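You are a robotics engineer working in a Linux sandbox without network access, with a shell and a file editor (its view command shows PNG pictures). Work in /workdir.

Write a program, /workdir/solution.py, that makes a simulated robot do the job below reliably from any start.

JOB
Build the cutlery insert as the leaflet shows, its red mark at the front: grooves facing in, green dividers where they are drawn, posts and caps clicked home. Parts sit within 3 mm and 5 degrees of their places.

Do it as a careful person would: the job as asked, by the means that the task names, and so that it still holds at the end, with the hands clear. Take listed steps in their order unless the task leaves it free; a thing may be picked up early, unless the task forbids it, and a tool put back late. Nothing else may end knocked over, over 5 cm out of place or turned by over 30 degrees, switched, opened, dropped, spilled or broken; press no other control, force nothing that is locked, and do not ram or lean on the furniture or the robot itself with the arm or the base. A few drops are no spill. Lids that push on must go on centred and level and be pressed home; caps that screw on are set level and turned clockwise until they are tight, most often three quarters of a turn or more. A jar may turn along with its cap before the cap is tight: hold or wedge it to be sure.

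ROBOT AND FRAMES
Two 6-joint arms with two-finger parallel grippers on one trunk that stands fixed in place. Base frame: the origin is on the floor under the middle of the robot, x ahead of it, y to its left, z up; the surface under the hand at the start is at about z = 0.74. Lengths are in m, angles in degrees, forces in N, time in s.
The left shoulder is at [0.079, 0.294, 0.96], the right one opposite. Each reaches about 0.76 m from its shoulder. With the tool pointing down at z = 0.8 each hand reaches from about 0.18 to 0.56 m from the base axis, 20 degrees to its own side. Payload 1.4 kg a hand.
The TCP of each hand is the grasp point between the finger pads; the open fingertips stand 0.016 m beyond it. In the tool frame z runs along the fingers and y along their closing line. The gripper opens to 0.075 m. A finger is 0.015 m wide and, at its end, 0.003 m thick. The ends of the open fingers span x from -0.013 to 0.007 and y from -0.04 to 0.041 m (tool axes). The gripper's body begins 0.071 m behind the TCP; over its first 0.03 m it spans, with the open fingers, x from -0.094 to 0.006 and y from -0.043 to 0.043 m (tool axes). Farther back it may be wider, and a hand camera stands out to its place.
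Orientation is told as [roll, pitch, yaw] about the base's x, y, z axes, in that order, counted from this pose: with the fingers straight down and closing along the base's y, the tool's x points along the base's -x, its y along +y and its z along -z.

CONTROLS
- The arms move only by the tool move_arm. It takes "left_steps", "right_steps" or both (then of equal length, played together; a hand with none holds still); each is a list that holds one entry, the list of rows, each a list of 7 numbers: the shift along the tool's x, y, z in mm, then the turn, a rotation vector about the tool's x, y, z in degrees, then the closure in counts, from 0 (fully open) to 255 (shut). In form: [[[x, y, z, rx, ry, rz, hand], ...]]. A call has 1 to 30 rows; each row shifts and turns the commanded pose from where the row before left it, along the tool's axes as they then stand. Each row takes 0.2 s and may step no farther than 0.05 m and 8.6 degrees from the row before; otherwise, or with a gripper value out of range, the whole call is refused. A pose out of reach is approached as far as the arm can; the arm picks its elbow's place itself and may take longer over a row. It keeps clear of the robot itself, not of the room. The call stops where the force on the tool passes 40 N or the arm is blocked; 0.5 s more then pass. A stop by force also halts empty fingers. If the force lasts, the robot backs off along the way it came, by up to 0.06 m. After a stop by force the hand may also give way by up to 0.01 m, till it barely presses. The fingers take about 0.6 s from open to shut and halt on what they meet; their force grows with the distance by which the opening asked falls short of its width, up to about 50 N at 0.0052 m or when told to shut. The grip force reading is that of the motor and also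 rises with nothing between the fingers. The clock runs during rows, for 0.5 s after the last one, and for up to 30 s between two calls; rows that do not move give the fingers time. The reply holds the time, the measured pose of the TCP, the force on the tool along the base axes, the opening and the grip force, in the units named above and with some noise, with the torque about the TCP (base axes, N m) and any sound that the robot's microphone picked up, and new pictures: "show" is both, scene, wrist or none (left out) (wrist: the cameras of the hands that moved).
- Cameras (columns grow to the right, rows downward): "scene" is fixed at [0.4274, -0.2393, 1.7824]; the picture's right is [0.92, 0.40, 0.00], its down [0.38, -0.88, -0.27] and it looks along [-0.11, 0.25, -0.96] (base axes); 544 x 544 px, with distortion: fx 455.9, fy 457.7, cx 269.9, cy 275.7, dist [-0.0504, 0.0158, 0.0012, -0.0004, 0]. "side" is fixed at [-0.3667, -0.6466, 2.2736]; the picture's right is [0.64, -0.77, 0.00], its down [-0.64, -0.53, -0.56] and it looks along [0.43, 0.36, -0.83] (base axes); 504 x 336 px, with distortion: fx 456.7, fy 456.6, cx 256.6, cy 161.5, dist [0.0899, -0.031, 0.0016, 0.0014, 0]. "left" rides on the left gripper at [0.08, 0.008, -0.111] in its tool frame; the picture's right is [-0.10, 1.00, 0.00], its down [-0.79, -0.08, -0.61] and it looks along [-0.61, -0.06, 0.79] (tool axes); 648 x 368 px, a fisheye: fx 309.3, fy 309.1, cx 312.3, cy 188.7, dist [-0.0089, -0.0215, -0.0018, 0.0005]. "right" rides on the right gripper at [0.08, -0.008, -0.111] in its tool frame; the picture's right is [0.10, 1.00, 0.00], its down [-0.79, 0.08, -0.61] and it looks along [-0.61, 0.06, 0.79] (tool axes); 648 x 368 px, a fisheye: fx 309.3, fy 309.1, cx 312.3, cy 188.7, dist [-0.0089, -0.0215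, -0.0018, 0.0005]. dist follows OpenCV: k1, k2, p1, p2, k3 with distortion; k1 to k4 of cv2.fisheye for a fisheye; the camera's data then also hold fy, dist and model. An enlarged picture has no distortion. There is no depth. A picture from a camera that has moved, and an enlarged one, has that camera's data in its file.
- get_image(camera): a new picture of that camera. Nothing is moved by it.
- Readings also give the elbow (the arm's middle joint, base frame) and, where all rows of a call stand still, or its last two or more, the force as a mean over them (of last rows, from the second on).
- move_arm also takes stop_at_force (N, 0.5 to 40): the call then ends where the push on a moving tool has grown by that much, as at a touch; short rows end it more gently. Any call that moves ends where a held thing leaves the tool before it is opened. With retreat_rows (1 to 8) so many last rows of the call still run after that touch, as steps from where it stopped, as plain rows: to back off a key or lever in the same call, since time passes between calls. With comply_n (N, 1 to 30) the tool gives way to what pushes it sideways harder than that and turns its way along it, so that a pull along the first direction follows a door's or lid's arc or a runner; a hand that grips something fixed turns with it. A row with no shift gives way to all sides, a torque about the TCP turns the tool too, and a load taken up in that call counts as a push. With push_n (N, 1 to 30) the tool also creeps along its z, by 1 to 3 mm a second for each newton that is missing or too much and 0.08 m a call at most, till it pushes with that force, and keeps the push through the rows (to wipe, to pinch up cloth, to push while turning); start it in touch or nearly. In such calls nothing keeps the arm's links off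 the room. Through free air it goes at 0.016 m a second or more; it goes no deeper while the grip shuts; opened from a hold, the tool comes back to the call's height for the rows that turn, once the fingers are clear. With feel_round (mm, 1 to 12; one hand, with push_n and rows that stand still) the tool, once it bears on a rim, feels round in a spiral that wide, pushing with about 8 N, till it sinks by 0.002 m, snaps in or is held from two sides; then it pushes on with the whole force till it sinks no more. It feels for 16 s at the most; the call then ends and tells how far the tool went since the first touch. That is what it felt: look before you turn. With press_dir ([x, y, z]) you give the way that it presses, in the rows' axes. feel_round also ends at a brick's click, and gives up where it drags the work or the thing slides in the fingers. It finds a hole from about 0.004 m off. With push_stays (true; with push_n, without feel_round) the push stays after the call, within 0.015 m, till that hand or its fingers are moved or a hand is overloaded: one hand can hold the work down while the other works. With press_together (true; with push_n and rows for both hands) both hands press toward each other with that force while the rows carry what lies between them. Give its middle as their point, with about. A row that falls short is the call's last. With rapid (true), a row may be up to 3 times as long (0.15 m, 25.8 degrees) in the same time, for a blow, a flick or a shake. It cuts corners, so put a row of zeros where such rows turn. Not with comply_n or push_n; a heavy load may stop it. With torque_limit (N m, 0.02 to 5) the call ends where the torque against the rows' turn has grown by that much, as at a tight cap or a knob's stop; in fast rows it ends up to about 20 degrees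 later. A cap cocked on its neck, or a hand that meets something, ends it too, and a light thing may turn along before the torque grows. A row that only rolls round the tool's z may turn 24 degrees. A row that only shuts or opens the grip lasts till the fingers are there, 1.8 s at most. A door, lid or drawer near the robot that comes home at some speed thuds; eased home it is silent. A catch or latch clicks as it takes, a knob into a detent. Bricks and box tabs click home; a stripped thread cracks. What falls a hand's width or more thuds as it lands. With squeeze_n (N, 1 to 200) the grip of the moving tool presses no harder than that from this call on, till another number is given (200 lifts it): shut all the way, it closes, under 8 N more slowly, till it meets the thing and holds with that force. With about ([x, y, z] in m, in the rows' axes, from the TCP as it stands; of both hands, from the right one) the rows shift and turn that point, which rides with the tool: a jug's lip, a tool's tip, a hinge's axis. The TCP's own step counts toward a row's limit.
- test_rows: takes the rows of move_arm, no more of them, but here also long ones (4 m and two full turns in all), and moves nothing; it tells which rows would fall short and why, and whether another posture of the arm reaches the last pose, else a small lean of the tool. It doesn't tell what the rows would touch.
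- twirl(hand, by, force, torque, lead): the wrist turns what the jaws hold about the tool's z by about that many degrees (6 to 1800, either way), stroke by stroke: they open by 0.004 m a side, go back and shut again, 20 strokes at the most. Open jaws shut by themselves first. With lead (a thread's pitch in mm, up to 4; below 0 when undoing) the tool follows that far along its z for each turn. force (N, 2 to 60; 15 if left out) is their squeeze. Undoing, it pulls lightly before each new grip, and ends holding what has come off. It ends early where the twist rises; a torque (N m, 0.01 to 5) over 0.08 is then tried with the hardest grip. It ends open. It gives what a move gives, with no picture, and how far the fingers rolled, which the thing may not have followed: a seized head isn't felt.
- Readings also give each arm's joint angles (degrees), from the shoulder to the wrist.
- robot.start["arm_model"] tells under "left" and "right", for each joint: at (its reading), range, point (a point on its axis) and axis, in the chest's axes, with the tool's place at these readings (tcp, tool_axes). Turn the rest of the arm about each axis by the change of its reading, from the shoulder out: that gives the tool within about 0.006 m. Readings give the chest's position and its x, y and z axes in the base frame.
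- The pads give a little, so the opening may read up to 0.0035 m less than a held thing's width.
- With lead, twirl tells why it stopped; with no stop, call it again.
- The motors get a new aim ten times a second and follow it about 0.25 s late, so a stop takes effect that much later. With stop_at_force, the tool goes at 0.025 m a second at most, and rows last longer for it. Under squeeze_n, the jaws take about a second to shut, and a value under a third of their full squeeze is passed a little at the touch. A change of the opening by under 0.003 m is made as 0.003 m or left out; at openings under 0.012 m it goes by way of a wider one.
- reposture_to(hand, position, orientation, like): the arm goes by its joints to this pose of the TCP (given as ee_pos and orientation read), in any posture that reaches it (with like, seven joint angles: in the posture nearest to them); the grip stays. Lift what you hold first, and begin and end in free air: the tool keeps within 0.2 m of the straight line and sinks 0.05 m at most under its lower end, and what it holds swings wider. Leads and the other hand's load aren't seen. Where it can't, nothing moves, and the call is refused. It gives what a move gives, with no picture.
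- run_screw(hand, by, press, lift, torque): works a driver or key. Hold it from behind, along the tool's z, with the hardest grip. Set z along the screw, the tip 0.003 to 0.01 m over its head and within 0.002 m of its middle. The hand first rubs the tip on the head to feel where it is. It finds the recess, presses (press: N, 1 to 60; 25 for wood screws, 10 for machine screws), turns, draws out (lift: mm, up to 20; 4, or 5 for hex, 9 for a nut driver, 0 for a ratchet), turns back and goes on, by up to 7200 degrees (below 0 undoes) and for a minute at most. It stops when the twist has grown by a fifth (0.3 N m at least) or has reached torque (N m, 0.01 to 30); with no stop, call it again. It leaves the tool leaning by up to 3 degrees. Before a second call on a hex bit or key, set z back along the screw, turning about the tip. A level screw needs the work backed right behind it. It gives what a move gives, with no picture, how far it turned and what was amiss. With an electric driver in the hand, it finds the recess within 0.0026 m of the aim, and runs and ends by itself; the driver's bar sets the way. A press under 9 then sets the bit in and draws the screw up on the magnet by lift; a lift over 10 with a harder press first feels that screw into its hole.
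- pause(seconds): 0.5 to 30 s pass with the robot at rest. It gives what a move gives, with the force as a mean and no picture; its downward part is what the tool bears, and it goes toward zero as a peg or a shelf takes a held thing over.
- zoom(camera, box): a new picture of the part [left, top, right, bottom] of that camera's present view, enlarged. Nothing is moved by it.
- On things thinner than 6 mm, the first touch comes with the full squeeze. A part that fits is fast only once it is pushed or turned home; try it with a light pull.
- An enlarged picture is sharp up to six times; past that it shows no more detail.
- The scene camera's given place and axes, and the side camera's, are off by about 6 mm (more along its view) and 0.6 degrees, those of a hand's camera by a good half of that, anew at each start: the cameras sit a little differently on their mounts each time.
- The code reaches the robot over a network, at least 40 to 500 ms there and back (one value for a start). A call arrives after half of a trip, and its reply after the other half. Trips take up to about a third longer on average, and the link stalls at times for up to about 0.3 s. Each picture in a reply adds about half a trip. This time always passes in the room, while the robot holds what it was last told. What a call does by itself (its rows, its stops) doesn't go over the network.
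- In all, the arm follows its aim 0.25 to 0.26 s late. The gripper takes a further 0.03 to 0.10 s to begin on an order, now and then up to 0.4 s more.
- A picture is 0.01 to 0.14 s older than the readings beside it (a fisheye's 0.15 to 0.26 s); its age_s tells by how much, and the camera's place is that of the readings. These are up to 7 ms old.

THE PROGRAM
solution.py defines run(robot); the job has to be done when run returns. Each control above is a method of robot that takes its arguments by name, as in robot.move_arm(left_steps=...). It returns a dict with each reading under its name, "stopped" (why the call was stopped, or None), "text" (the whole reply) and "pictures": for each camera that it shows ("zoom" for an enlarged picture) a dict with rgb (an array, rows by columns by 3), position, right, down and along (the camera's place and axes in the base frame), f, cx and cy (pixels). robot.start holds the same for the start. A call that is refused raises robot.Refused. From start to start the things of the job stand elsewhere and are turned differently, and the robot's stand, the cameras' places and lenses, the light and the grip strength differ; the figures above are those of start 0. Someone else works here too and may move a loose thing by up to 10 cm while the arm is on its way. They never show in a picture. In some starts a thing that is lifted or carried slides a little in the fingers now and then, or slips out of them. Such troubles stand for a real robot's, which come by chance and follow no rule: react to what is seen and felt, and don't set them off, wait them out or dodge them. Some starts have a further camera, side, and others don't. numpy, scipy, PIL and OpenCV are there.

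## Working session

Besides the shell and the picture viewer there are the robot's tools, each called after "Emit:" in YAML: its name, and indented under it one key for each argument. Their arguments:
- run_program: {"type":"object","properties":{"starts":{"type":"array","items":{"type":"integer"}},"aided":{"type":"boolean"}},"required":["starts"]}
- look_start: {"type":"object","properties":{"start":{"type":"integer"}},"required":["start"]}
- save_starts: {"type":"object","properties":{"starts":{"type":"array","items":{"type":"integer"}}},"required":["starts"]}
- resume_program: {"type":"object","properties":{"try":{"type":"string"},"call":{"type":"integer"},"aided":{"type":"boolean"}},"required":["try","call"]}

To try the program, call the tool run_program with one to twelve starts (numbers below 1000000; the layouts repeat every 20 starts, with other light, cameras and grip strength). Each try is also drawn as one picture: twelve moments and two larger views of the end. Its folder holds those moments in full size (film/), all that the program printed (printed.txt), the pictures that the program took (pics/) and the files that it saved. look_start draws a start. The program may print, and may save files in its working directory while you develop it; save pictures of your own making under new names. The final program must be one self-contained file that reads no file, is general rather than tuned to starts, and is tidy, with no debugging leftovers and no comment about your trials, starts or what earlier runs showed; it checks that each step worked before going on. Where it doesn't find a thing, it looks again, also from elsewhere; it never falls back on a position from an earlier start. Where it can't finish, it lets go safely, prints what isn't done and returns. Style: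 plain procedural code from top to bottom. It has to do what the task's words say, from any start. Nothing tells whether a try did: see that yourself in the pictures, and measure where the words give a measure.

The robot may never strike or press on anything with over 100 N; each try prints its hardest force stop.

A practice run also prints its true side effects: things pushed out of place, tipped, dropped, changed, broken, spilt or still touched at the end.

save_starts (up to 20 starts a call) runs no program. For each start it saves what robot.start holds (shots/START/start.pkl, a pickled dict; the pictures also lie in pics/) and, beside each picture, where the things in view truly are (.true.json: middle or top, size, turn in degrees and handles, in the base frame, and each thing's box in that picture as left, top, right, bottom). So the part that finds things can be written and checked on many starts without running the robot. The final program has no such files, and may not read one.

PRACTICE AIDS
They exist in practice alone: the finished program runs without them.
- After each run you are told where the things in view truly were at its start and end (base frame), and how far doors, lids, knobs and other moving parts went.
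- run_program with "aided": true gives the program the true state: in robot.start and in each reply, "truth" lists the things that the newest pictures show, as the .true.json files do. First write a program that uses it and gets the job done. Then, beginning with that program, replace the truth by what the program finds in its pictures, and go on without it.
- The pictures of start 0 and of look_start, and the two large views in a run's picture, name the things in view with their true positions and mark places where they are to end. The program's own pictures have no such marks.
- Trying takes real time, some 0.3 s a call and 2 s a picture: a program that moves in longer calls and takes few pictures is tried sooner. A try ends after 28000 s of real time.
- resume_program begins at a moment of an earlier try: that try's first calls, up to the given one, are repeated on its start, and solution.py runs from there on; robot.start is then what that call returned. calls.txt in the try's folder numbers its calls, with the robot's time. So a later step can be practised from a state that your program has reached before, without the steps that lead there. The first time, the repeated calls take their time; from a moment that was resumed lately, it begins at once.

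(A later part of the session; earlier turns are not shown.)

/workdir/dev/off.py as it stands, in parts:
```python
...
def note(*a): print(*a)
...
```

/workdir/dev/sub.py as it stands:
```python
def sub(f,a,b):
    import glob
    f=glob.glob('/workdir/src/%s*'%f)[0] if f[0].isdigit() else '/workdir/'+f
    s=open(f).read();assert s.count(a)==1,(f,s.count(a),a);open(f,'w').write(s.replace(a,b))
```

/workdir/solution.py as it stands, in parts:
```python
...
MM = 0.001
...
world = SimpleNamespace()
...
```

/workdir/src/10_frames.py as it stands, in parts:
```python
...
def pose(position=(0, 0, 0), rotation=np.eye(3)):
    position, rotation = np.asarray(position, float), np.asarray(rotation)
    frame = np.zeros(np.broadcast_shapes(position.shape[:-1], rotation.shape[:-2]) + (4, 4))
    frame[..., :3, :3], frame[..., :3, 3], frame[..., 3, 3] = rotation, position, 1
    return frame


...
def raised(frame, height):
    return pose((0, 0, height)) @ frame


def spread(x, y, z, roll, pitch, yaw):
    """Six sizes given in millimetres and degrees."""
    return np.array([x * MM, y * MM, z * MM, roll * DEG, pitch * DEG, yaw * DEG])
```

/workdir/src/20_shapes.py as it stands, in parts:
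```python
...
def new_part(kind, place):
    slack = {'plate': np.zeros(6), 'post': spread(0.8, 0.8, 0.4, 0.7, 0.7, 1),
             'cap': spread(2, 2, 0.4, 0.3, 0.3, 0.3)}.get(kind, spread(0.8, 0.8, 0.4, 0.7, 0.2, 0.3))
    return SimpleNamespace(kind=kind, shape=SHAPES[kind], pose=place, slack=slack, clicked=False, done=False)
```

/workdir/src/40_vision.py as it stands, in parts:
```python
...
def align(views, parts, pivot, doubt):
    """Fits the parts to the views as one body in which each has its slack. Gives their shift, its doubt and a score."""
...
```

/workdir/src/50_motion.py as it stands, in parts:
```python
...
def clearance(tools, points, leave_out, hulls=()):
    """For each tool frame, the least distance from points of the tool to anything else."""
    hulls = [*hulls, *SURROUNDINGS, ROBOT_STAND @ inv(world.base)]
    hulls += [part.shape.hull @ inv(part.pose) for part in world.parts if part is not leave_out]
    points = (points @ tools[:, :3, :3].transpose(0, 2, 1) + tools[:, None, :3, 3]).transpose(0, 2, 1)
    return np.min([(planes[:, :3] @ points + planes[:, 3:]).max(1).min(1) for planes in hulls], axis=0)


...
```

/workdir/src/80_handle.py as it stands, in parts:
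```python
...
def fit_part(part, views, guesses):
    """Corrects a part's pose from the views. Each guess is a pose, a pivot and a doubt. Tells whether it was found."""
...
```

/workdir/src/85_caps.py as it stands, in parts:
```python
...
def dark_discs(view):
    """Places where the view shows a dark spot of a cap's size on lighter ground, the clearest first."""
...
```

```bash
cd /workdir; cat src/70*.py src/80*.py
```

```text
# ---------------------------------------------------------------- choosing a hand and a grip

DETOUR = 6


def place_for(frame, entry, turns=(0,), final=True, leans=(0,)):
    """Where a part is to go: it meets its slot or hole this much higher, and may be turned by any of the turns."""
    return SimpleNamespace(frame=frame, entry=entry * MM, turns=turns, final=final, leans=leans)


def opening_for(width):
    return min(width + 22, 75)


@lru_cache
def grip_sets(kind):
    """For each width by which a part can be held: the tool frames in the part's frame, and how little each is liked."""
    def grips(width, yaws, offsets, tilts, height, pad):
        yaw, along, tilt = np.array(list(product(yaws, offsets, tilts)), float).T
        tools = tool_frame(np.c_[along, 0 * along, 0 * along + height] * MM, yaw, tilt) @ pose(-np.array(pad) * MM)
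        if kind == 'cap':
            tools[:, :3, 3] -= turn('z', yaw)[..., 0] * (8 - tilt[:, None] / 9) * MM
        points = np.array([apply(tool, hand_dots(opening_for(width))) for tool in tools])
        free = (points @ body.hull[:, :3].T + body.hull[:, 3]).max(2).min(1) > 4 * MM
        return width, tools[free], ((along / 50) ** 2 + ((tilt - 10) / 25) ** 2 + 1.5 * (width > 50))[free]

    body = SHAPES[kind]
    length, thickness = np.round(2 * body.half / MM)
    if kind == 'post':
        return [grips(thickness, range(0, 360, 90), (0,), range(0, 56, 5), 30, (-2, 0, 6))]
    if kind == 'cap':
        return [grips(thickness, range(0, 360, 15), (0,), range(0, 46, 5), 2.5, (7, 0, 16))]
    offsets = [at for at in (0, -12, 12, -34, 34, -68, 68, -98, 98) if abs(at) < length / 2 - 18]
    sets = [grips(thickness, (0, 180), offsets, range(-20, 41, 5), 38, (-2, 0, 8))]
    if length < 70:
        sets.append(grips(length, (90, 270), (0,), range(0, 46, 5), 42, (-2, 0, 10)))
    return sets


def leaned(frame, lean):
    """A frame tipped toward the robot about its own origin."""
    return pose(frame[:3, 3], turn('y', -lean) @ frame[:3, :3])


def strain(arm, tools):
    """How awkward these tool frames are for the arm: nothing, more, or endless where they are out of reach."""
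    q = joints_for(arm, tools)
    room = joint_room(q)
    return np.where(room > 0, (np.maximum(62 - q[..., 2], 0) / 12) ** 2 + np.maximum(6 - room, 0) / 3, np.inf)


def best_carry(part, start, place):
    """The easiest way for one hand to take the part from a pose to a place, or None."""
    options = []
    for arm, (width, grips, dislike) in product(world.arms.values(), grip_sets(part.kind)):
        taking = dislike + np.maximum(strain(arm, start @ grips), strain(arm, raised(start, 0.028) @ grips))
        some = np.flatnonzero(taking < np.inf)
        some = some[clearance(raised(start, 0.003) @ grips[some], hand_dots(opening_for(width)), part) > 2.5 * MM]
        for angle, lean in product(place.turns, place.leans) if len(some) else ():
            end = place.frame @ pose(rotation=turn('z', angle))
            mouth = leaned(raised(end, place.entry), lean)
            release = mouth if lean else raised(end, 0.025 * (width > 50))
            placing = np.maximum(strain(arm, raised(mouth, 0.02) @ grips[some]), strain(arm, release @ grips[some]))
            costs = taking[some] + 1.5 * placing + (3 + lean / 3) * (lean > 0)
            options += [SimpleNamespace(cost=cost, arm=arm, grip=grip, width=width, end=end, mouth=mouth, release=release,
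                                        lean=lean, place=place) for cost, grip in zip(costs, grips[some]) if cost < np.inf]
    for carry in sorted(options, key=lambda option: option.cost)[:400]:
        tool = raised(carry.release, 0.003) @ carry.grip
        if clearance(tool[None], hand_dots(opening_for(carry.width)), part)[0] > 2.5 * MM:
            return carry
    return None


def is_free(place, part):
    """Whether a slot or hole is empty, or a spot on the open has room for the part."""
    if place.entry:
        return all(norm(p.pose[:3, 3] - place.frame[:3, 3]) > 0.02 for p in world.parts[1:])
    return clearance(raised(place.frame, 0.02)[None], part.shape.dots, part)[0] > 0.015 and all(
        norm(p.pose[:3, 3] - place.frame[:3, 3]) > 0.05 for p in world.parts if p.kind == 'cap')


def best_route(parts, place, stations=()):
    """The part to take and its first carry on the easiest way to the place, by way of a station if need be."""
    routes = [(carry.cost, part, carry) for part in parts for carry in [best_carry(part, part.pose, place)] if carry]
    if min([route[0] for route in routes], default=np.inf) > DETOUR:
        for station in filter(lambda station: is_free(station, parts[0]), stations):
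            second = best_carry(parts[0], station.frame, place)
            for part in parts if second else ():
                first = best_carry(part, part.pose, station)
                if first:
                    routes.append((first.cost + second.cost + DETOUR, part, first))
    if not routes:
        raise Trouble(f'no hand can bring a {parts[0].kind} to its place')
    return min(routes, key=lambda route: route[0])[1:]


# ---------------------------------------------------------------- taking and placing a part

AIMS = 0.9 * MM * np.array([(0, 0), (0, 0), (1, 0), (-1, 0), (0, 1), (0, -1), (1, 1), (-1, -1), (1, -1), (-1, 1),
                            (2, 0), (-2, 0), (0, 2), (0, -2)])


def part_room(part, frame, margin):
    x, y = part.shape.half + margin
    return box_corners(frame, (-x, x), (-y, y), (-margin, part.shape.top + margin))


def both_views(arm, part):
    """The part as the idle hand and this hand see it."""
    return [look(other(arm), part_room(part, raised(part.pose, -0.02), 0.06)), look(arm)]


def fit_part(part, views, guesses):
    """Corrects a part's pose from the views. Each guess is a pose, a pivot and a doubt. Tells whether it was found."""
    fits = [(GOOD_FIT, part.pose)]
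    for part.pose, pivot, doubt in guesses:
        shift, _, score = align(views, [part], pivot, np.diag(doubt ** 2))
        fits.append((score, shift @ part.pose))
        if score > 0.5:
            break
    score, part.pose = max(fits, key=lambda fit: fit[0])
    return score > GOOD_FIT


def check_hold(arm):
    """Measures with both hands' cameras how the part lies in the fingers."""
    part, views = arm.part, both_views(arm, arm.part)
    doubts = spread(1.2, 0.7, 1.2, 1, 1.5, 1), spread(5, 1.5, 5, 3, 8, 3)
    if not fit_part(part, views, [(part.pose, true_tool(arm), doubt) for doubt in doubts]):
        raise Trouble(f'the {part.kind} is not to be seen in the fingers')
    arm.held = inv(true_tool(arm)) @ part.pose


def check_place(arm, part):
    """Measures with this hand's camera where a part stands."""
    doubts = spread(1, 1, 0.3, 0.7, 0.7, 1.5), spread(5, 5, 0.3, 0.7, 0.7, 1.5)
    if not fit_part(part, [look(arm)], [(part.pose, part.pose, doubt) for doubt in doubts]):
        raise Trouble(f'the {part.kind} is not where it was')


def take(part, carry):
    arm = carry.arm
    watch(other(arm))
    set_fingers(arm, opening_for(carry.width))
    travel(arm, joints_for(arm, raised(part.pose @ carry.grip, part.shape.top - carry.grip[2, 3] + 0.03)))
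    check_place(arm, part)
    glide(arm, part.pose @ carry.grip)
    look(arm)
    steer(arm, part.pose @ carry.grip, np.eye(4), np.diag(1 / spread(1, 1, 1.2, 1.5, 1.5, 1.5)))
    set_fingers(arm, 0)
    note('gripped', round(arm.opening / MM, 1), mmdeg(untwist(inv(part.pose @ carry.grip) @ true_tool(arm))))
    if abs(arm.opening / MM - carry.width + 1.5) > 3.5:
        raise Trouble(f'the fingers missed the {part.kind}')
    error = untwist(inv(true_tool(arm)) @ part.pose @ carry.grip)
    arm.part, arm.held = part, twist(error * (1, 0, 1, 0, 1, 0)) @ inv(carry.grip)
    glide(arm, raised(true_tool(arm), 0.028), 0.006)
    check_hold(arm)


def height_over(part, frame):
    """How far the higher end of the part stands above a frame."""
    half = part.shape.half[0]
    return apply(part.pose, [(-half, 0, 0), (half, 0, 0)])[:, 2].max() - frame[2, 3]


def land(arm, mouth, depth):
    """Lines the held part up over the mouth and lowers it by the shoulder alone."""
    half = arm.part.shape.half[0]
    down = point_slopes(arm, arm.held[:3, 3])[:3, 1]
    shear = np.eye(6)
    shear[:2, 2] = -down[:2] / down[2]
    axes = np.kron(np.eye(2), turn('z', -np.arctan2(mouth[1, 0], mouth[0, 0]) / DEG))
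    weights = np.diag(1 / spread(0.55, 0.55, 1.8, 1.2, min(1.2, 0.07 / half), min(1.2, 0.035 / half))) @ axes @ shear
    if arm.part.kind == 'cap':
        weights[5] = 0
    hover = pose(down / down[2] * 4 * MM) @ mouth
    for _ in range(4):
        if steer(arm, hover, arm.held, weights):
            break
        look(arm)
    note('hover', axes @ shear @ mmdeg(offset(mouth, arm.part.pose)), arm.q.round())
    for extra in (0, 0.003, 0.005):
        follow(arm, [arm.q + np.eye(6)[1] * (mouth[2, 3] - depth - extra - arm.part.pose[2, 3]) / down[2]], False)
        note('landed', round(-height_over(arm.part, mouth) / MM, 1), mmdeg(offset(mouth, arm.part.pose)), world.reply[arm.hand + '_contact_force'])
        if height_over(arm.part, mouth) < -0.6 * depth:
            break


def enter(carry):
    """Brings the held part's lower end into its slots or hole, aiming a little aside if it lands on the rim."""
    arm, depth = carry.arm, min(carry.place.entry * 0.8, 7 * MM)
    for aim in AIMS:
        glide(arm, raised(carry.mouth, 0.005) @ inv(arm.held))
        check_hold(arm)
        land(arm, pose((*aim, 0)) @ carry.mouth, depth)
        check_hold(arm)
        note('seen in', round(-height_over(arm.part, carry.mouth) / MM, 1), mmdeg(offset(carry.mouth, arm.part.pose)))
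        if height_over(arm.part, carry.mouth) < -0.36 * depth:
            return
    raise Trouble(f'the {arm.part.kind} does not go in')


def lead_for_push(arm, point, slant=0):
    """By how much each joint has to be led for a point of the tool to push down with a newton, and a little ahead."""
    force = np.r_[slant * true_tool(arm)[:2, 2], -1]
    return force @ point_slopes(arm, point)[:3] / DEG / STIFFNESS


def press(arm, point, forces):
    """Gives short pushes with a point of the tool, each harder than the last. Tells whether something snapped home."""
    start, lead, snaps = arm.q, lead_for_push(arm, point, 0.3), world.snaps
    for force in forces:
        rows = rows_needed(untwist(inv(links(arm.hand, start)[6]) @ links(arm.hand, start + lead * force)[6]) * 1.05)
        ramp = [start + lead * f for f in np.linspace(0, force, max(rows, 4) + 1)]
        with suppress(Trouble):  # a far push may count as a blocked arm, which ends it as well
            send(arm, ramp[1:] + ramp[::-1])
        note('pressed', force, rows, world.snaps > snaps, world.reply[arm.hand + '_contact_force'], (arm.q - start).round(1))
        if world.snaps > snaps:
            break
    return world.snaps > snaps


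def right_up(carry):
    """Stands a leaning part up in the mouths of its slots between loosening fingers, so that it slides in."""
    arm, tool = carry.arm, true_tool(carry.arm)
    close_up(arm.part); part = arm.part
    arm.part = None
    near = -np.sign(tool[0, 1])
    tip = apply(tool, np.array([-1, near * carry.width / 2, 16]) * MM)
    push = carry.end[0, 3] - carry.width / 2 * MM + 1.5 * MM - tip[0]

    def step(share, tilt):
        opening = max(carry.width, 10) + 13 * share
        return opening, pose(tip + (push * share, 0, 0), turn('y', -tilt * share) @ tool[:3, :3]) @ pose(
            np.array([1, -near * opening / 2, -16]) * MM)

    tilt = min(range(0, 21, 2), key=lambda tilt: strain(arm, step(1, tilt)[1]) + tilt / 2)
    for share in (0.25, 0.5, 0.75, 1):
        opening, goal = step(share, tilt)
        set_fingers(arm, opening)
        glide(arm, goal, 0.003, False)
        note('right_up', tilt, round(push / MM), mmdeg(offset(goal, true_tool(arm))), arm.q.round())
        close_up(part)
    steer(arm, goal, np.eye(4), np.diag(1 / spread(1, 3, 3, 3, 3, 3)))


def put(part, carry):
    arm, place = carry.arm, carry.place
    travel(arm, joints_for(arm, raised(carry.mouth, 0.02) @ inv(arm.held)))
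    check_hold(arm)
    if not place.entry:
        glide(arm, raised(carry.end, 0.004) @ inv(arm.held))
        look(arm)
        steer(arm, raised(carry.end, 0.004), arm.held, np.diag(1 / spread(2, 2, 2, 0.7, 0.7, 4)))
        glide(arm, raised(carry.end, -0.001) @ inv(arm.held), 0.005, False)
    else:
        enter(carry)
        if carry.lean:
            right_up(carry)
        elif part.kind not in CLICKING:
            glide(arm, raised(carry.release, -0.002) @ inv(arm.held), 0.005, False)
        elif place.final:
            part.clicked = press(arm, arm.held[:3, 3], (20, 26, 32))
    note('seated', mmdeg(offset(carry.end, part.pose)), world.reply[arm.hand + '_contact_force'])
    arm.part = None
    set_fingers(arm, opening_for(carry.width))
    tool = true_tool(arm)
    glide(arm, raised(tool, max(part.pose[2, 3] + part.shape.top + 0.03 - tool[2, 3], 0.005)))
    check_put(arm, part, carry.end)


def check_put(arm, part, end):
    """Measures where a part has come to rest."""
    last, part.pose = part.pose, end
    close, wide = spread(1, 1, 2, 1, 1, 1), spread(3, 3, 12, 6, 5, 3)
    if not fit_part(part, both_views(arm, part), [(end, end, close), (last, last, close * 2), (end, end, wide), (last, last, wide)]):
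        raise Trouble(f'the {part.kind} is not where it was put')
    note('put', part.kind, mmdeg(offset(part.pose, end)))


def move(part, carry):
    checkpoint()
    note('carry', part.kind, carry.arm.hand, round(carry.cost, 1), 'lean', carry.lean, 'w', carry.width, 'grip', carry.grip[:3, 3] / MM, Rotation.from_matrix(carry.grip[:3, :3] @ DOWN).as_euler('ZYX', True), 'to', carry.end[:2, 3] / MM)
    take(part, carry)
    put(part, carry)


# ---------------------------------------------------------------- working with the shut fingertips

def touch(part, point, way=(0, 0, 0)):
    """Brings the shut fingertips of the handiest arm down onto a point of the part. Gives that arm and the touching tip."""
    options = []
    for arm in world.arms.values():
        ahead = apply(part.pose, point) - shoulder(arm)
        for yaw, tilt, roll in product((0, -15, 15), range(5, 56, 5), (0, -90, 90)):
            tip = np.array([-1 if roll else 6, np.sign(roll) * 3, 16]) * MM
            tool = tool_frame(apply(part.pose, point), np.arctan2(ahead[1], ahead[0]) / DEG + yaw, tilt)
            tool = tool @ pose(rotation=turn('z', -roll)) @ pose(-tip)
            tools = pose([(0, 0, 0.02), (0, 0, 0), way]) @ tool
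            options.append((strain(arm, tools).max() + (tilt / 30) ** 2 + abs(yaw) / 30 + abs(roll) / 90, arm, tip, tools))
    for cost, arm, tip, tools in sorted(options, key=lambda option: option[0]):
        if cost < np.inf and clearance(raised(tools, 0.003), hand_dots(0), part).min() > 1.5 * MM:
            break
    else:
        raise Trouble(f'no fingertip reaches the {part.kind}')
    note('touch', part.kind, arm.hand, round(cost, 1), joints_for(arm, tools[1]).round())
    watch(other(arm))
    set_fingers(arm, 0)
    travel(arm, joints_for(arm, tools[0]))
    check_place(arm, part)
    hover = pose(apply(part.pose, point) - apply(tools[1], tip) + (0, 0, 0.004)) @ tools[1]
    glide(arm, hover)
    look(arm)
    steer(arm, hover, np.eye(4), np.diag(1 / spread(1, 1, 2, 3, 3, 3)))
    glide(arm, raised(hover, -0.006), 0.004, False)
    return arm, tip


def drag(cap, goal):
    """Draws a cap over the board with a fingertip on its top."""
    checkpoint()
    arm, tip = touch(cap, (0, 0, cap.shape.top), goal[:3, 3] - cap.pose[:3, 3])
    start, way = true_tool(arm), goal[:3, 3] - cap.pose[:3, 3]
    close_up(cap)
    push = 3 * lead_for_push(arm, tip)
    shares = np.linspace(0, 1, int(norm(way) / 0.005) + 2)
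    send(arm, [arm.q + push], rest=2)
    follow(arm, [joints_for(arm, pose(way * share) @ start) + push for share in shares], False)
    moved = apply(true_tool(arm), tip) - apply(start, tip)
    note('dragged', way / MM, moved / MM, world.reply[arm.hand + '_contact_force'])
    cap.pose = pose(moved * (1, 1, 0)) @ cap.pose
    close_up(cap)
    glide(arm, raised(true_tool(arm), 0.025), 0.006, False)
    check_place(arm, cap)
    note('cap at', cap.pose[:3, 3] / MM)
```

```bash
cd /workdir; cat src/85*.py src/90*.py dev/debug.py dev/x4.py dev/show.py dev/build.sh dev/t1.py dev/off.py dev/plan.py
```

```text
# ---------------------------------------------------------------- the caps and the leaflet

def flat_picture(view, frame, x, y):
    """What the view shows on a grid in a frame's xy plane."""
    pixels = to_pixels(view.picture, apply(inv(view.frame) @ frame, np.stack([x, y, 0 * x], -1))).astype(np.float32)
    return cv2.remap(view.tone, pixels[..., 0], pixels[..., 1], cv2.INTER_LINEAR)


def dark_discs(view):
    """Places where the view shows a dark spot of a cap's size on lighter ground, the clearest first."""
    x, y = np.mgrid[-290:220:2, -420:420:2] * MM
    light = flat_picture(view, pose((0, 0, 0.008)), x, y)[..., 0]
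    outer, inner = ([np.roll(light, tuple(step), (0, 1)) for step in np.round(circle(r)).astype(int)] for r in (9.5, 5.5))
    contrast = cv2.blur(np.sort(np.subtract(outer, inner), axis=0)[3], (3, 3))
    peaks = (contrast == cv2.dilate(contrast, np.ones((13, 13)))) & (contrast > 0.35)
    note('discs', np.c_[x[peaks] / MM, y[peaks] / MM, contrast[peaks]].round(2).tolist())
    return np.c_[x[peaks], y[peaks], 0 * x[peaks]][np.argsort(-contrast[peaks])]


def find_caps():
    view = enlarge('scene', world.scene, box_corners(np.eye(4), (0.06, 0.24), (-0.26, 0.26), (0,)))
    for at in dark_discs(view):
        cap = new_part('cap', pose(at))
        if fit_part(cap, [view], [(cap.pose, cap.pose, spread(3, 3, 0.3, 0.1, 0.1, 0.1))]):
            world.parts.append(cap)


ANY_TURN = range(0, 360, 15)
PARKING = [place_for(spot(*at), 0, ANY_TURN, False) for at in [(-190, y, -12) for y in (-180, -110, -40, 40, 110, 180)]
           + [(140, y, 0) for y in (-275, -205, 205, 270)]]


def shoulder_distance(frame):
    return min(norm((frame[:3, 3] - shoulder(arm))[:2]) for arm in world.arms.values())


def gather_caps():
    """Parks those caps nearer to the robot that no hand could take once the walls stand."""
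    for _ in range(16):
        far = [part for part in world.parts if part.kind == 'cap' and shoulder_distance(part.pose) > 0.575]
        if not far:
            return
        cap = min(far, key=lambda cap: shoulder_distance(cap.pose))
        spots = [place for place in PARKING if shoulder_distance(place.frame) < 0.56 and is_free(place, cap)]
        carries = [carry for place in spots for carry in [best_carry(cap, cap.pose, place)] if carry]
        if carries:
            move(cap, min(carries, key=lambda carry: carry.cost + norm(carry.end[:3, 3] - cap.pose[:3, 3])))
            continue
        options = []
        for goal in [spot(146, y) for y in range(-160, 161, 20)]:
            costs = [carry.cost for place in spots[::2] for carry in [best_carry(cap, goal, place)] if carry]
            options += [(min(costs) + norm(goal[:3, 3] - cap.pose[:3, 3]) / 0.012, goal)] if costs else []
        drag(cap, min(options, key=lambda option: option[0])[1])


def read_leaflet(view):
    """The places of the green dividers in the leaflet's drawing from above, or None if the view doesn't show them."""
    scale, step = 0.281, 0.5
    x, y = np.mgrid[-10:290:step, -210:210:step] * MM
    picture = flat_picture(view, LEAFLET, x, y)
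    u, v = np.mgrid[-130:130:step / scale, -160:160:step / scale]
    walls = (abs(u) < 113) & (abs(v) < 143) & ((abs(u) > 103) | (abs(v) > 133))
    posts = np.hypot(abs(u) - 108, abs(v) - 138) < 14
    pales = (abs(u) < 103) & (abs(v) < 80) & (abs((v + 34.5) % 69 - 34.5) < 5)
    drawing = cv2.GaussianBlur(-np.maximum(walls | posts, 0.5 * pales).astype(np.float32), (0, 0), 1)
    _, likeness, _, (column, row) = cv2.minMaxLoc(cv2.matchTemplate(picture[..., 0], drawing, cv2.TM_CCOEFF_NORMED))
    light, _, green = np.moveaxis(picture[row:row + u.shape[0], column:column + u.shape[1]], 2, 0)
    ink, slots = green - light, list(product((52, 0, -52), (103.5, 34.5, -34.5, -103.5)))
    marks = np.array([np.median(ink[(abs(u - a) < 3) & (abs(v - b) < 20)]) - np.median(ink[(abs(abs(u - a) - 22) < 6) & (abs(v - b) < 20)])
                      for a, b in slots])
    order = np.argsort(-marks)
    note('leaflet', round(likeness, 2), marks)
    if likeness > 0.5 and marks[order[4]] > 0.15 and marks[order[5]] < 0.4 * marks[order[4]]:
        return [slots[i] for i in sorted(order[:5])]
    return None


# ---------------------------------------------------------------- the job

def seat(part, end):
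    """Presses a part home with the fingertips if it stands proud or has not clicked."""
    for _ in range(3):
        if height_over(part, end) < 1.3 * MM and (part.clicked or part.kind not in CLICKING):
            return
        arm, tip = touch(part, (0, 0, part.shape.top))
        part.clicked = press(arm, tip, (24, 31, 37) if part.kind in CLICKING else (7,))
        glide(arm, raised(true_tool(arm), 0.025), 0.006, False)
        check_put(arm, part, end)
    raise Trouble(f'the {part.kind} does not go home')


def fit_in(kind, place, stations=()):
    if any(part.done and norm(part.pose[:3, 3] - place.frame[:3, 3]) < 0.01 for part in world.parts): return
    for _ in range(4):
        part, carry = best_route([part for part in world.parts if part.kind == kind and not part.done], place, stations)
        move(part, carry)
        if carry.place is place:
            seat(part, carry.end)
            part.done, part.slack = True, np.minimum(part.slack, spread(0.8, 0.8, 0.4, 0.7, 0.7, 1)) * 0.4
            return


def build(greens):
    corners, quarters, either = ((108, -138), (108, 138), (-108, -138), (-108, 138)), (0, 90, 180, 270), (0, 180)
    holes = [place_for(spot(x, y, 10), 9, quarters, False) for x, y in corners[2:]]
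    on_plate = [place_for(spot(x, y, 10, yaw), 0, final=False)
                for x, y, yaw in product((-65, -25), (-35, 0, 35), (-120, -90, -60, 0, 60, 90, 120))]
    grooves = [place_for(spot(0, -69, 10), 50, either, False)]
    near_grooves = [place_for(spot(-52, y, 10, 90), 50, either, False) for y in (-103.5, -34.5, 34.5)]
    leans = range(0, 25, 4)
    for x, y in corners:
        fit_in('post', place_for(spot(x, y, 10), 9, quarters), holes * (x > 0))
    fit_in('long wall', place_for(spot(108, 0, 10, 90), 50, leans=leans), on_plate)
    fit_in('long wall', place_for(spot(-108, 0, 10, -90), 50), on_plate)
    fit_in('short wall', place_for(spot(0, -138, 10, 0), 50), on_plate)
    fit_in('short wall', place_for(spot(0, 138, 10, 180), 50), on_plate)
    for y in (69, 0, -69):
        fit_in('pale divider', place_for(spot(0, y, 10), 50, either), grooves * (y > -69))
    for x, y in greens:
        fit_in('green divider', place_for(spot(x, y, 10, 90), 50, either, leans=leans), near_grooves)
    for x, y in corners:
        fit_in('cap', place_for(spot(x, y, 60), 7, ANY_TURN))


# ---- development only
import pickle, time
np.set_printoptions(precision=2, suppress=True, linewidth=170)
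LOG = []
class Spy:
    def __init__(self, robot):
        self.r = robot; self.start = robot.start; self.Refused = robot.Refused; self.n = 0; self.z = 0
    def __getattr__(self, name):
        def f(**k):
            r = getattr(self.r, name)(**k); self.n += 1
            if name == 'zoom': self.z += 1; r['pictures']['zoom']['n'] = self.z
            else:
                LOG.append(dict(k='call', n=self.n, name=name, args={a: b for a, b in k.items() if not a.endswith('steps')}, text=r['text'], stopped=r['stopped'], truth=r.get('truth')))
            return r
        return f
def note(*a):
    LOG.append(dict(k='note', n=world.robot.n, text=' '.join(str(x) for x in a)))
def keep(k, **e): LOG.append(dict(k=k, n=world.robot.n, **e))
def mmdeg(six): return np.r_[six[:3] / MM, six[3:] / DEG]
_align = align
def align(views, parts, pivot, doubt):
    t = time.process_time(); shift, cov, score = _align(views, parts, pivot, doubt)
    keep('fit', what=parts[0].kind if len(parts) == 1 else 'kit', score=score, six=mmdeg(untwist(inv(pivot) @ shift @ pivot)), sd=mmdeg(np.sqrt(np.diag(cov))), prior=mmdeg(np.sqrt(np.diag(doubt))), t=time.process_time() - t,
         views=[(v.picture.get('n'), to_pixels(v.picture, apply(inv(v.frame) @ shift, visible_edges(v, parts, shift)[0])).astype(np.float16), v.frame) for v in views], pose=shift @ parts[0].pose)
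    return shift, cov, score
def dump():
    pickle.dump(LOG, open('log.pkl', 'wb')); pickle.dump(CHECK, open('check.pkl', 'wb'))
def kit_truth(robot):
    t = [t for t in robot.start['truth'] if t['name'] == 'pale long divider']; g = [t for t in robot.start['truth'] if t['name'] == 'green cross divider']
    return np.array([t[0]['centre'][0], g[0]['centre'][1] + .212, .752])
def close_up(part):
    arm = [a for a in world.arms.values() if a.part is part] or [min(world.arms.values(), key=lambda a: norm(true_tool(a)[:3, 3] - part.pose[:3, 3]))]
    o = other(arm[0]); enlarge(o.hand, true_camera(o), part_room(part, raised(part.pose, -.015), .015), 30); note('close-up', world.robot.z)
CHECK = {}
def checkpoint():
    d = {k: v for k, v in vars(world).items() if k not in ('robot', 'reply')}
    d['cameras'] = {k: dict(p, rgb=np.zeros(p['rgb'].shape[:2] + (0,))) for k, p in world.cameras.items()}
    CHECK[world.robot.n] = pickle.dumps(d); note('checkpoint', world.robot.n, 'calls+zooms')
def restore(robot, blob):
    import base64
    vars(world).update(pickle.loads(base64.b64decode(blob))); world.robot = Spy(robot); world.reply = robot.start
def run(robot):
    try:
        if BLOB: restore(robot, BLOB)
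        else:
            start_up(Spy(robot))
            find_caps()
            drawing = apply(LEAFLET, list(product((-0.01, 0.11), (-0.2, -0.06), (0,))))
            greens = [read_leaflet(enlarge('scene', world.scene, drawing))]
            for arm in world.arms.values():
                watch(arm); measure_fingertips(arm); watch(arm)
            for arm in world.arms.values():
                greens.append(read_leaflet(enlarge(arm.hand, true_camera(arm), drawing)))
            note(greens)
        gather_caps()
        build(((52, 103.5), (52, -34.5), (0, 34.5), (-52, 103.5), (-52, -103.5)))
    except Trouble as t:
        note('TROUBLE', t); print(t)
    finally:
        dump()
"""python3 dev/show.py RUN [from [to]] [-k kinds] : print the log;  python3 dev/show.py RUN -p i j k .. : overlays of log entries (fit) ; -z n.. raw zooms"""
import sys,pickle,glob,cv2,numpy as np;sys.path.insert(0,'dev')
from mos import mosaic
np.set_printoptions(precision=2,suppress=True,linewidth=190)
d='runs/%03d_start%s'%(int(sys.argv[1].split('_')[0]),sys.argv[1].split('_')[1]);L=pickle.load(open(d+'/log.pkl','rb'));a=sys.argv[2:]
Z=sorted(glob.glob(d+'/pics/*zoom.png'),key=lambda f:int(f.split('/')[-1].split('_')[0]))
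def pic(n): return cv2.imread(Z[n-1])
def bright(im): return (255*(im/255.)**.7).astype(np.uint8)
def label(im,t): cv2.putText(im,t,(4,22),0,im.shape[1]/1100+.2,(0,255,255),2);return im
if a[:1]==['-p'] or a[:1]==['-z']:
    ims=[];o=[x for x in a[1:] if x[0]=='w'];W=int(o[0][1:]) if o else 600
    for i in [int(x) for x in a[1:] if x[0]!='w']:
        if a[0]=='-z': ims.append(label(bright(pic(i)),str(i)));continue
        e=L[i]
        for n,u,_ in e['views']:
            im=bright(cv2.resize(pic(n),None,fx=2,fy=2,interpolation=cv2.INTER_CUBIC))
            for p,q in (u.astype(float)+.5)*2-.5: cv2.line(im,tuple(int(v*16) for v in p*.75+q*.25),tuple(int(v*16) for v in p*.25+q*.75),(0,0,255),1 if W>800 else 2,cv2.LINE_AA,4)
            ims.append(label(im,f"{i} n{n} {e['what']} {e['score']:.2f}"))
    mosaic(ims,'v/a.png',min(len(ims),1800//W),W)
else:
    kinds=a[a.index('-k')+1].split(',') if '-k' in a else('note','fit','call');r=[int(x) for x in a if x.isdigit()]+[None,None]
    for i,e in enumerate(L):
        if e['k'] not in kinds or e['n']<(r[0] or 0) or e['n']>(r[1] or 1e9): continue
        if e['k']=='note': print('n%d'%e['n'],e['text'])
        elif e['k']=='fit': print('n%d'%e['n'],f"[{i}] {e['what']} {e['score']:.2f}",e['six'],'sd',e['sd'],[(v[0],len(v[1])) for v in e['views']])
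        elif e['k']=='call':
            x=[l for l in e['text'].split('\n') if not l.startswith(('left_','right_','time','chest','left joints','right joints'))]
            if x or e['stopped']: print('n%d'%e['n'],e['name'],e['stopped'],x)
        else: print('n%d'%e['n'],{k:v for k,v in e.items() if k not in 'kn'})
#!/bin/bash
# build.sh EXPERIMENT [RUN_START CALL] : dev build, optionally with the world of a checkpoint
cd /workdir; cat src/*.py dev/debug.py dev/$1.py > solution.py
python3 - $2 $3 >> solution.py <<'P'
import sys,pickle,base64
if len(sys.argv)>1:
    r,s=sys.argv[1].split('_');print('BLOB =',repr(base64.b64encode(pickle.load(open('runs/%03d_start%s/check.pkl'%(int(r),s),'rb'))[int(sys.argv[2])]).decode()))
else: print('BLOB = None')
P
python3 -c "import solution" && echo built
from off import *
for run in ('13_1','13_8'):
    L,Z,C=load(run);at(C,19);world.parts=[p for p in world.parts if p.kind!='cap']
    v=view_of(Z,2,world.scene)
    for a in dark_discs(v):
        c=new_part('cap',pose(a));sh,_,sc=align([v],[c],c.pose,np.diag(spread(2,2,.3,.1,.1,.1)**2));print(a/MM,(sh@c.pose)[:3,3]/MM,round(sc,2))
"""offline views from saved zooms"""
from plan import *
import json
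np.set_printoptions(precision=2,suppress=True,linewidth=170)
def note(*a): print(*a)
def mmdeg(six): return np.r_[six[:3] / MM, six[3:] / DEG]
def load(run):
    r,s=run.split('_');d='/workdir/runs/%03d_start%s'%(int(r),s)
    return pickle.load(open(d+'/log.pkl','rb')),sorted(glob.glob(d+'/pics/*zoom.png'),key=lambda f:int(f.split('/')[-1].split('_')[0])),pickle.load(open(d+'/check.pkl','rb'))
def view_of(Z,n,frame):
    p=json.load(open(Z[n-1][:-3]+'json'));p['rgb']=cv2.imread(Z[n-1])[...,::-1];p['n']=n
    light = np.log(p['rgb'].astype(np.float32) + 14)
    red, green, blue = np.moveaxis(light, 2, 0)
    tone = np.dstack([light.mean(2), 1.2 * (red - blue), 1.5 * (green - (red + blue) / 2)])
    return SimpleNamespace(picture=p, frame=frame, tone=cv2.GaussianBlur(tone, (0, 0), 0.7), maps={},size=np.array(tone.shape[1::-1]), robot=robot_solids())
def at(C,n): vars(world).update(pickle.loads(C[n]))
import plan;plan.note=note;plan.mmdeg=mmdeg
import sys,glob,pickle,time
exec(''.join(open(f).read() for f in sorted(glob.glob('/workdir/src/*.py'))))
np.set_printoptions(precision=0,suppress=True)
def note(*a): pass
def setup(x0,y0):
    st=pickle.load(open('/workdir/shots/0/start.pkl','rb'))
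    world.base=inv(pose((x0,y0,.752)));world.arms={h:new_arm(h,st) for h in SIDE}
    world.parts=[new_part('plate',np.eye(4))]+[new_part(k,p) for k in RACKS for p in RACKS[k]]
def tell(part,c):
    q=[joints_for(c.arm,f@c.grip)[2] for f in (part.pose,c.mouth)]
    e=Rotation.from_matrix(c.grip[:3,:3]@DOWN).as_euler('ZYX',True)
    return f'{c.arm.hand[0]} c{c.cost:.1f} x{c.grip[0,3]/MM:.0f} t{-e[1]:.0f}'+(f' LEAN{c.lean}' if c.lean else '')+(' END' if c.width>50 else '')+f' q{q[0]:.0f}/{q[1]:.0f}'+('' if c.place.final else f' ->st{c.end[:2,3]/MM}{np.arctan2(c.end[1,0],c.end[0,0])/DEG:.0f}')
def fetch(kind,place,stations=()):
    out=[]
    try:
        ps=[p for p in world.parts if p.kind==kind and not p.done]
        for _ in range(3):
            part,c=best_route(ps,place,stations);out.append(tell(part,c));part.pose=c.end;ps=[part]
            if c.place is place: part.done=True;break
    except Trouble as t: out.append('FAIL')
    print('  ',kind[:5],place.frame[:2,3]/MM,' | '.join(out))
if __name__=='__main__':
  for x0,y0 in eval(sys.argv[1]):
    setup(x0,y0);print(x0,y0);t=time.time()
    for x, y in ((108, -138), (108, 138), (-108, -138), (-108, 138)):
        fetch('post', place_for(spot(x, y, 10), 9, (0, 90, 180, 270)), [place_for(spot(-108, -138, 10), 9, (0, 90, 180, 270), False)] * (x > 0))
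    st = [place_for(spot(x, y, 10, a), 0, final=False) for x in (-60,-20) for y in (-35,0,35) for a in (-120, -90, -60, 60, 90, 120, 0)]
    fetch('long wall', place_for(spot(108, 0, 10, 90), 50, leans=(0, 8, 12, 16, 20, 24)),st)
    fetch('long wall', place_for(spot(-108, 0, 10, -90), 50))
    fetch('short wall', place_for(spot(0, -138, 10, 0), 50), st)
    fetch('short wall', place_for(spot(0, 138, 10, 180), 50), st)
    for y in (69, 0, -69):
        fetch('pale divider', place_for(spot(0, y, 10), 50, (0, 180)), [place_for(spot(0, -69, 10), 50, (0, 180), False)])
    for x, y in ((52, 103.5), (52, -34.5), (0, 34.5), (-52, 103.5), (-52, -103.5)):
        fetch('green divider', place_for(spot(x, y, 10, 90), 50, (0, 180)), [place_for(spot(-52, y, 10, 90), 50, (0, 180), False) for y in (-103.5,-34.5,34.5)])
    for x, y in ((108, -138), (108, 138), (-108, -138), (-108, 138)):
        world.parts.append(new_part('cap',spot(-190,y/2,-12) if x0>.45 else spot(140,y*1.6)))
        fetch('cap', place_for(spot(x, y, 60), 7, range(0,360,15)))
    print(round(time.time()-t,1),'s')
```

```bash
cd /workdir; cat dev/sub.py; cat > /tmp/e.py <<'E'
import sys;sys.path.insert(0,'dev')
from sub import sub
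sub('85',"(contrast > 0.35)","(contrast > 0.22)")
sub('85',"""    for at in dark_discs(view):
        cap = new_part('cap', pose(at))
        if fit_part(cap, [view], [(cap.pose, cap.pose, spread(3, 3, 0.3, 0.1, 0.1, 0.1))]):
            world.parts.append(cap)
""","""    fits = []
    for at in dark_discs(view):
        cap = new_part('cap', pose(at))
        if clearance(raised(cap.pose, 0.002)[None], np.zeros((1, 3)), None)[0] > 0:
            shift, _, score = align([view], [cap], cap.pose, np.diag(spread(3, 3, 0.3, 0.1, 0.1, 0.1) ** 2))
            cap.pose = shift @ cap.pose
            fits.append((score, cap))
    note('caps', [(round(s, 2), (c.pose[:2, 3] / MM).round()) for s, c in fits])
    world.parts += [cap for score, cap in sorted(fits, key=lambda fit: -fit[0])[:4] if score > 0.5]
""")
E
python3 /tmp/e.py; dev/build.sh x4
```

```text
def sub(f,a,b):
    import glob
    f=glob.glob('/workdir/src/%s*'%f)[0] if f[0].isdigit() else '/workdir/'+f
    s=open(f).read();assert s.count(a)==1,(f,s.count(a),a);open(f,'w').write(s.replace(a,b))
built
```

Emit:
run_program:
  starts: [8,1]

```text
start 8: the program ran to its end; ended at 930 s after 761 calls; force stops 0; side effects: none; picture: runs/017_start8/film.png
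truly, at the start (base frame, m): long dark wall middle [0.57, 0.412, 0.777], turned 0.0 degrees; short dark wall middle [0.54, 0.33, 0.777], turned 0.0 degrees; long dark wall middle [0.57, 0.371, 0.777], turned 0.0 degrees; short dark wall middle [0.54, 0.289, 0.777], turned 0.0 degrees; pale long divider middle [0.54, -0.23, 0.777], turned 0.0 degrees; pale long divider middle [0.54, -0.271, 0.777], turned 0.0 degrees; pale long divider middle [0.54, -0.312, 0.777], turned 0.0 degrees; green cross divider middle [0.43, -0.162, 0.777], turned -90.0 degrees; green cross divider middle [0.475, -0.162, 0.777], turned -90.0 degrees; green cross divider middle [0.52, -0.162, 0.777], turned -90.0 degrees; green cross divider middle [0.565, -0.162, 0.777], turned -90.0 degrees; green cross divider middle [0.61, -0.162, 0.777], turned -90.0 degrees; slotted corner post middle [0.435, 0.242, 0.786], turned -90.0 degrees; black post cap middle [0.71, 0.155, 0.758], turned -90.0 degrees; slotted corner post middle [0.497, 0.242, 0.786], turned -90.0 degrees; black post cap middle [0.698, 0.101, 0.758], turned 140.0 degrees
truly, at the end (base frame, m): long dark wall middle [0.432, 0.051, 0.787], turned -90.0 degrees; short dark wall middle [0.541, 0.189, 0.787], turned 180.0 degrees; long dark wall middle [0.648, 0.05, 0.787], turned 90.0 degrees; short dark wall middle [0.54, -0.088, 0.787], turned 0.0 degrees; pale long divider middle [0.54, 0.119, 0.787], turned 0.0 degrees; pale long divider middle [0.539, 0.051, 0.787], turned 0.0 degrees; pale long divider middle [0.541, -0.019, 0.787], turned 0.0 degrees; green cross divider middle [0.43, -0.162, 0.777], turned -90.0 degrees; green cross divider middle [0.475, -0.162, 0.777], turned -90.0 degrees; green cross divider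 middle [0.52, -0.162, 0.777], turned -90.0 degrees; green cross divider middle [0.565, -0.162, 0.777], turned -90.0 degrees; green cross divider middle [0.61, -0.162, 0.777], turned -90.0 degrees; slotted corner post middle [0.648, -0.088, 0.786], turned -179.0 degrees; black post cap middle [0.349, 0.159, 0.746], turned -91.0 degrees; slotted corner post middle [0.432, -0.087, 0.786], turned -91.0 degrees; black post cap middle [0.351, 0.089, 0.746], turned -174.0 degrees
the left arm was stopped: out of reach

start 1: the program ran to its end; ended at 1528 s after 1169 calls; force stops 0; side effects: none; picture: runs/017_start1/film.png
truly, at the start (base frame, m): long dark wall middle [0.47, 0.362, 0.777], turned 0.0 degrees; short dark wall middle [0.44, 0.28, 0.777], turned 0.0 degrees; long dark wall middle [0.47, 0.321, 0.777], turned 0.0 degrees; short dark wall middle [0.44, 0.239, 0.777], turned 0.0 degrees; pale long divider middle [0.44, -0.28, 0.777], turned 0.0 degrees; pale long divider middle [0.44, -0.321, 0.777], turned 0.0 degrees; pale long divider middle [0.44, -0.362, 0.777], turned 0.0 degrees; green cross divider middle [0.33, -0.212, 0.777], turned -90.0 degrees; green cross divider middle [0.375, -0.212, 0.777], turned -90.0 degrees; green cross divider middle [0.42, -0.212, 0.777], turned -90.0 degrees; green cross divider middle [0.465, -0.212, 0.777], turned -90.0 degrees; green cross divider middle [0.51, -0.212, 0.777], turned -90.0 degrees; slotted corner post middle [0.335, 0.192, 0.786], turned -90.0 degrees; black post cap middle [0.616, 0.126, 0.758], turned 135.0 degrees; slotted corner post middle [0.397, 0.192, 0.786], turned -90.0 degrees; black post cap middle [0.61, 0.035, 0.758], turned -90.0 degrees
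truly, at the end (base frame, m): long dark wall middle [0.331, 0.001, 0.787], turned -90.0 degrees; short dark wall middle [0.44, 0.139, 0.787], turned -180.0 degrees; long dark wall middle [0.548, 0.001, 0.787], turned 90.0 degrees; short dark wall middle [0.44, -0.137, 0.787], turned 0.0 degrees; pale long divider middle [0.44, 0.07, 0.787], turned 0.0 degrees; pale long divider middle [0.44, 0.001, 0.787], turned 0.0 degrees; pale long divider middle [0.44, -0.068, 0.787], turned 0.0 degrees; green cross divider middle [0.492, 0.105, 0.787], turned -89.0 degrees; green cross divider middle [0.491, -0.034, 0.787], turned -90.0 degrees; green cross divider middle [0.44, 0.036, 0.787], turned -90.0 degrees; green cross divider middle [0.388, 0.105, 0.787], turned -90.0 degrees; green cross divider middle [0.387, -0.102, 0.787], turned -90.0 degrees; slotted corner post middle [0.548, -0.137, 0.786], turned 179.0 degrees; black post cap middle [0.548, -0.137, 0.819], turned -73.0 degrees; slotted corner post middle [0.332, -0.137, 0.786], turned -91.0 degrees; black post cap middle [0.547, 0.139, 0.819], turned -136.0 degrees
```

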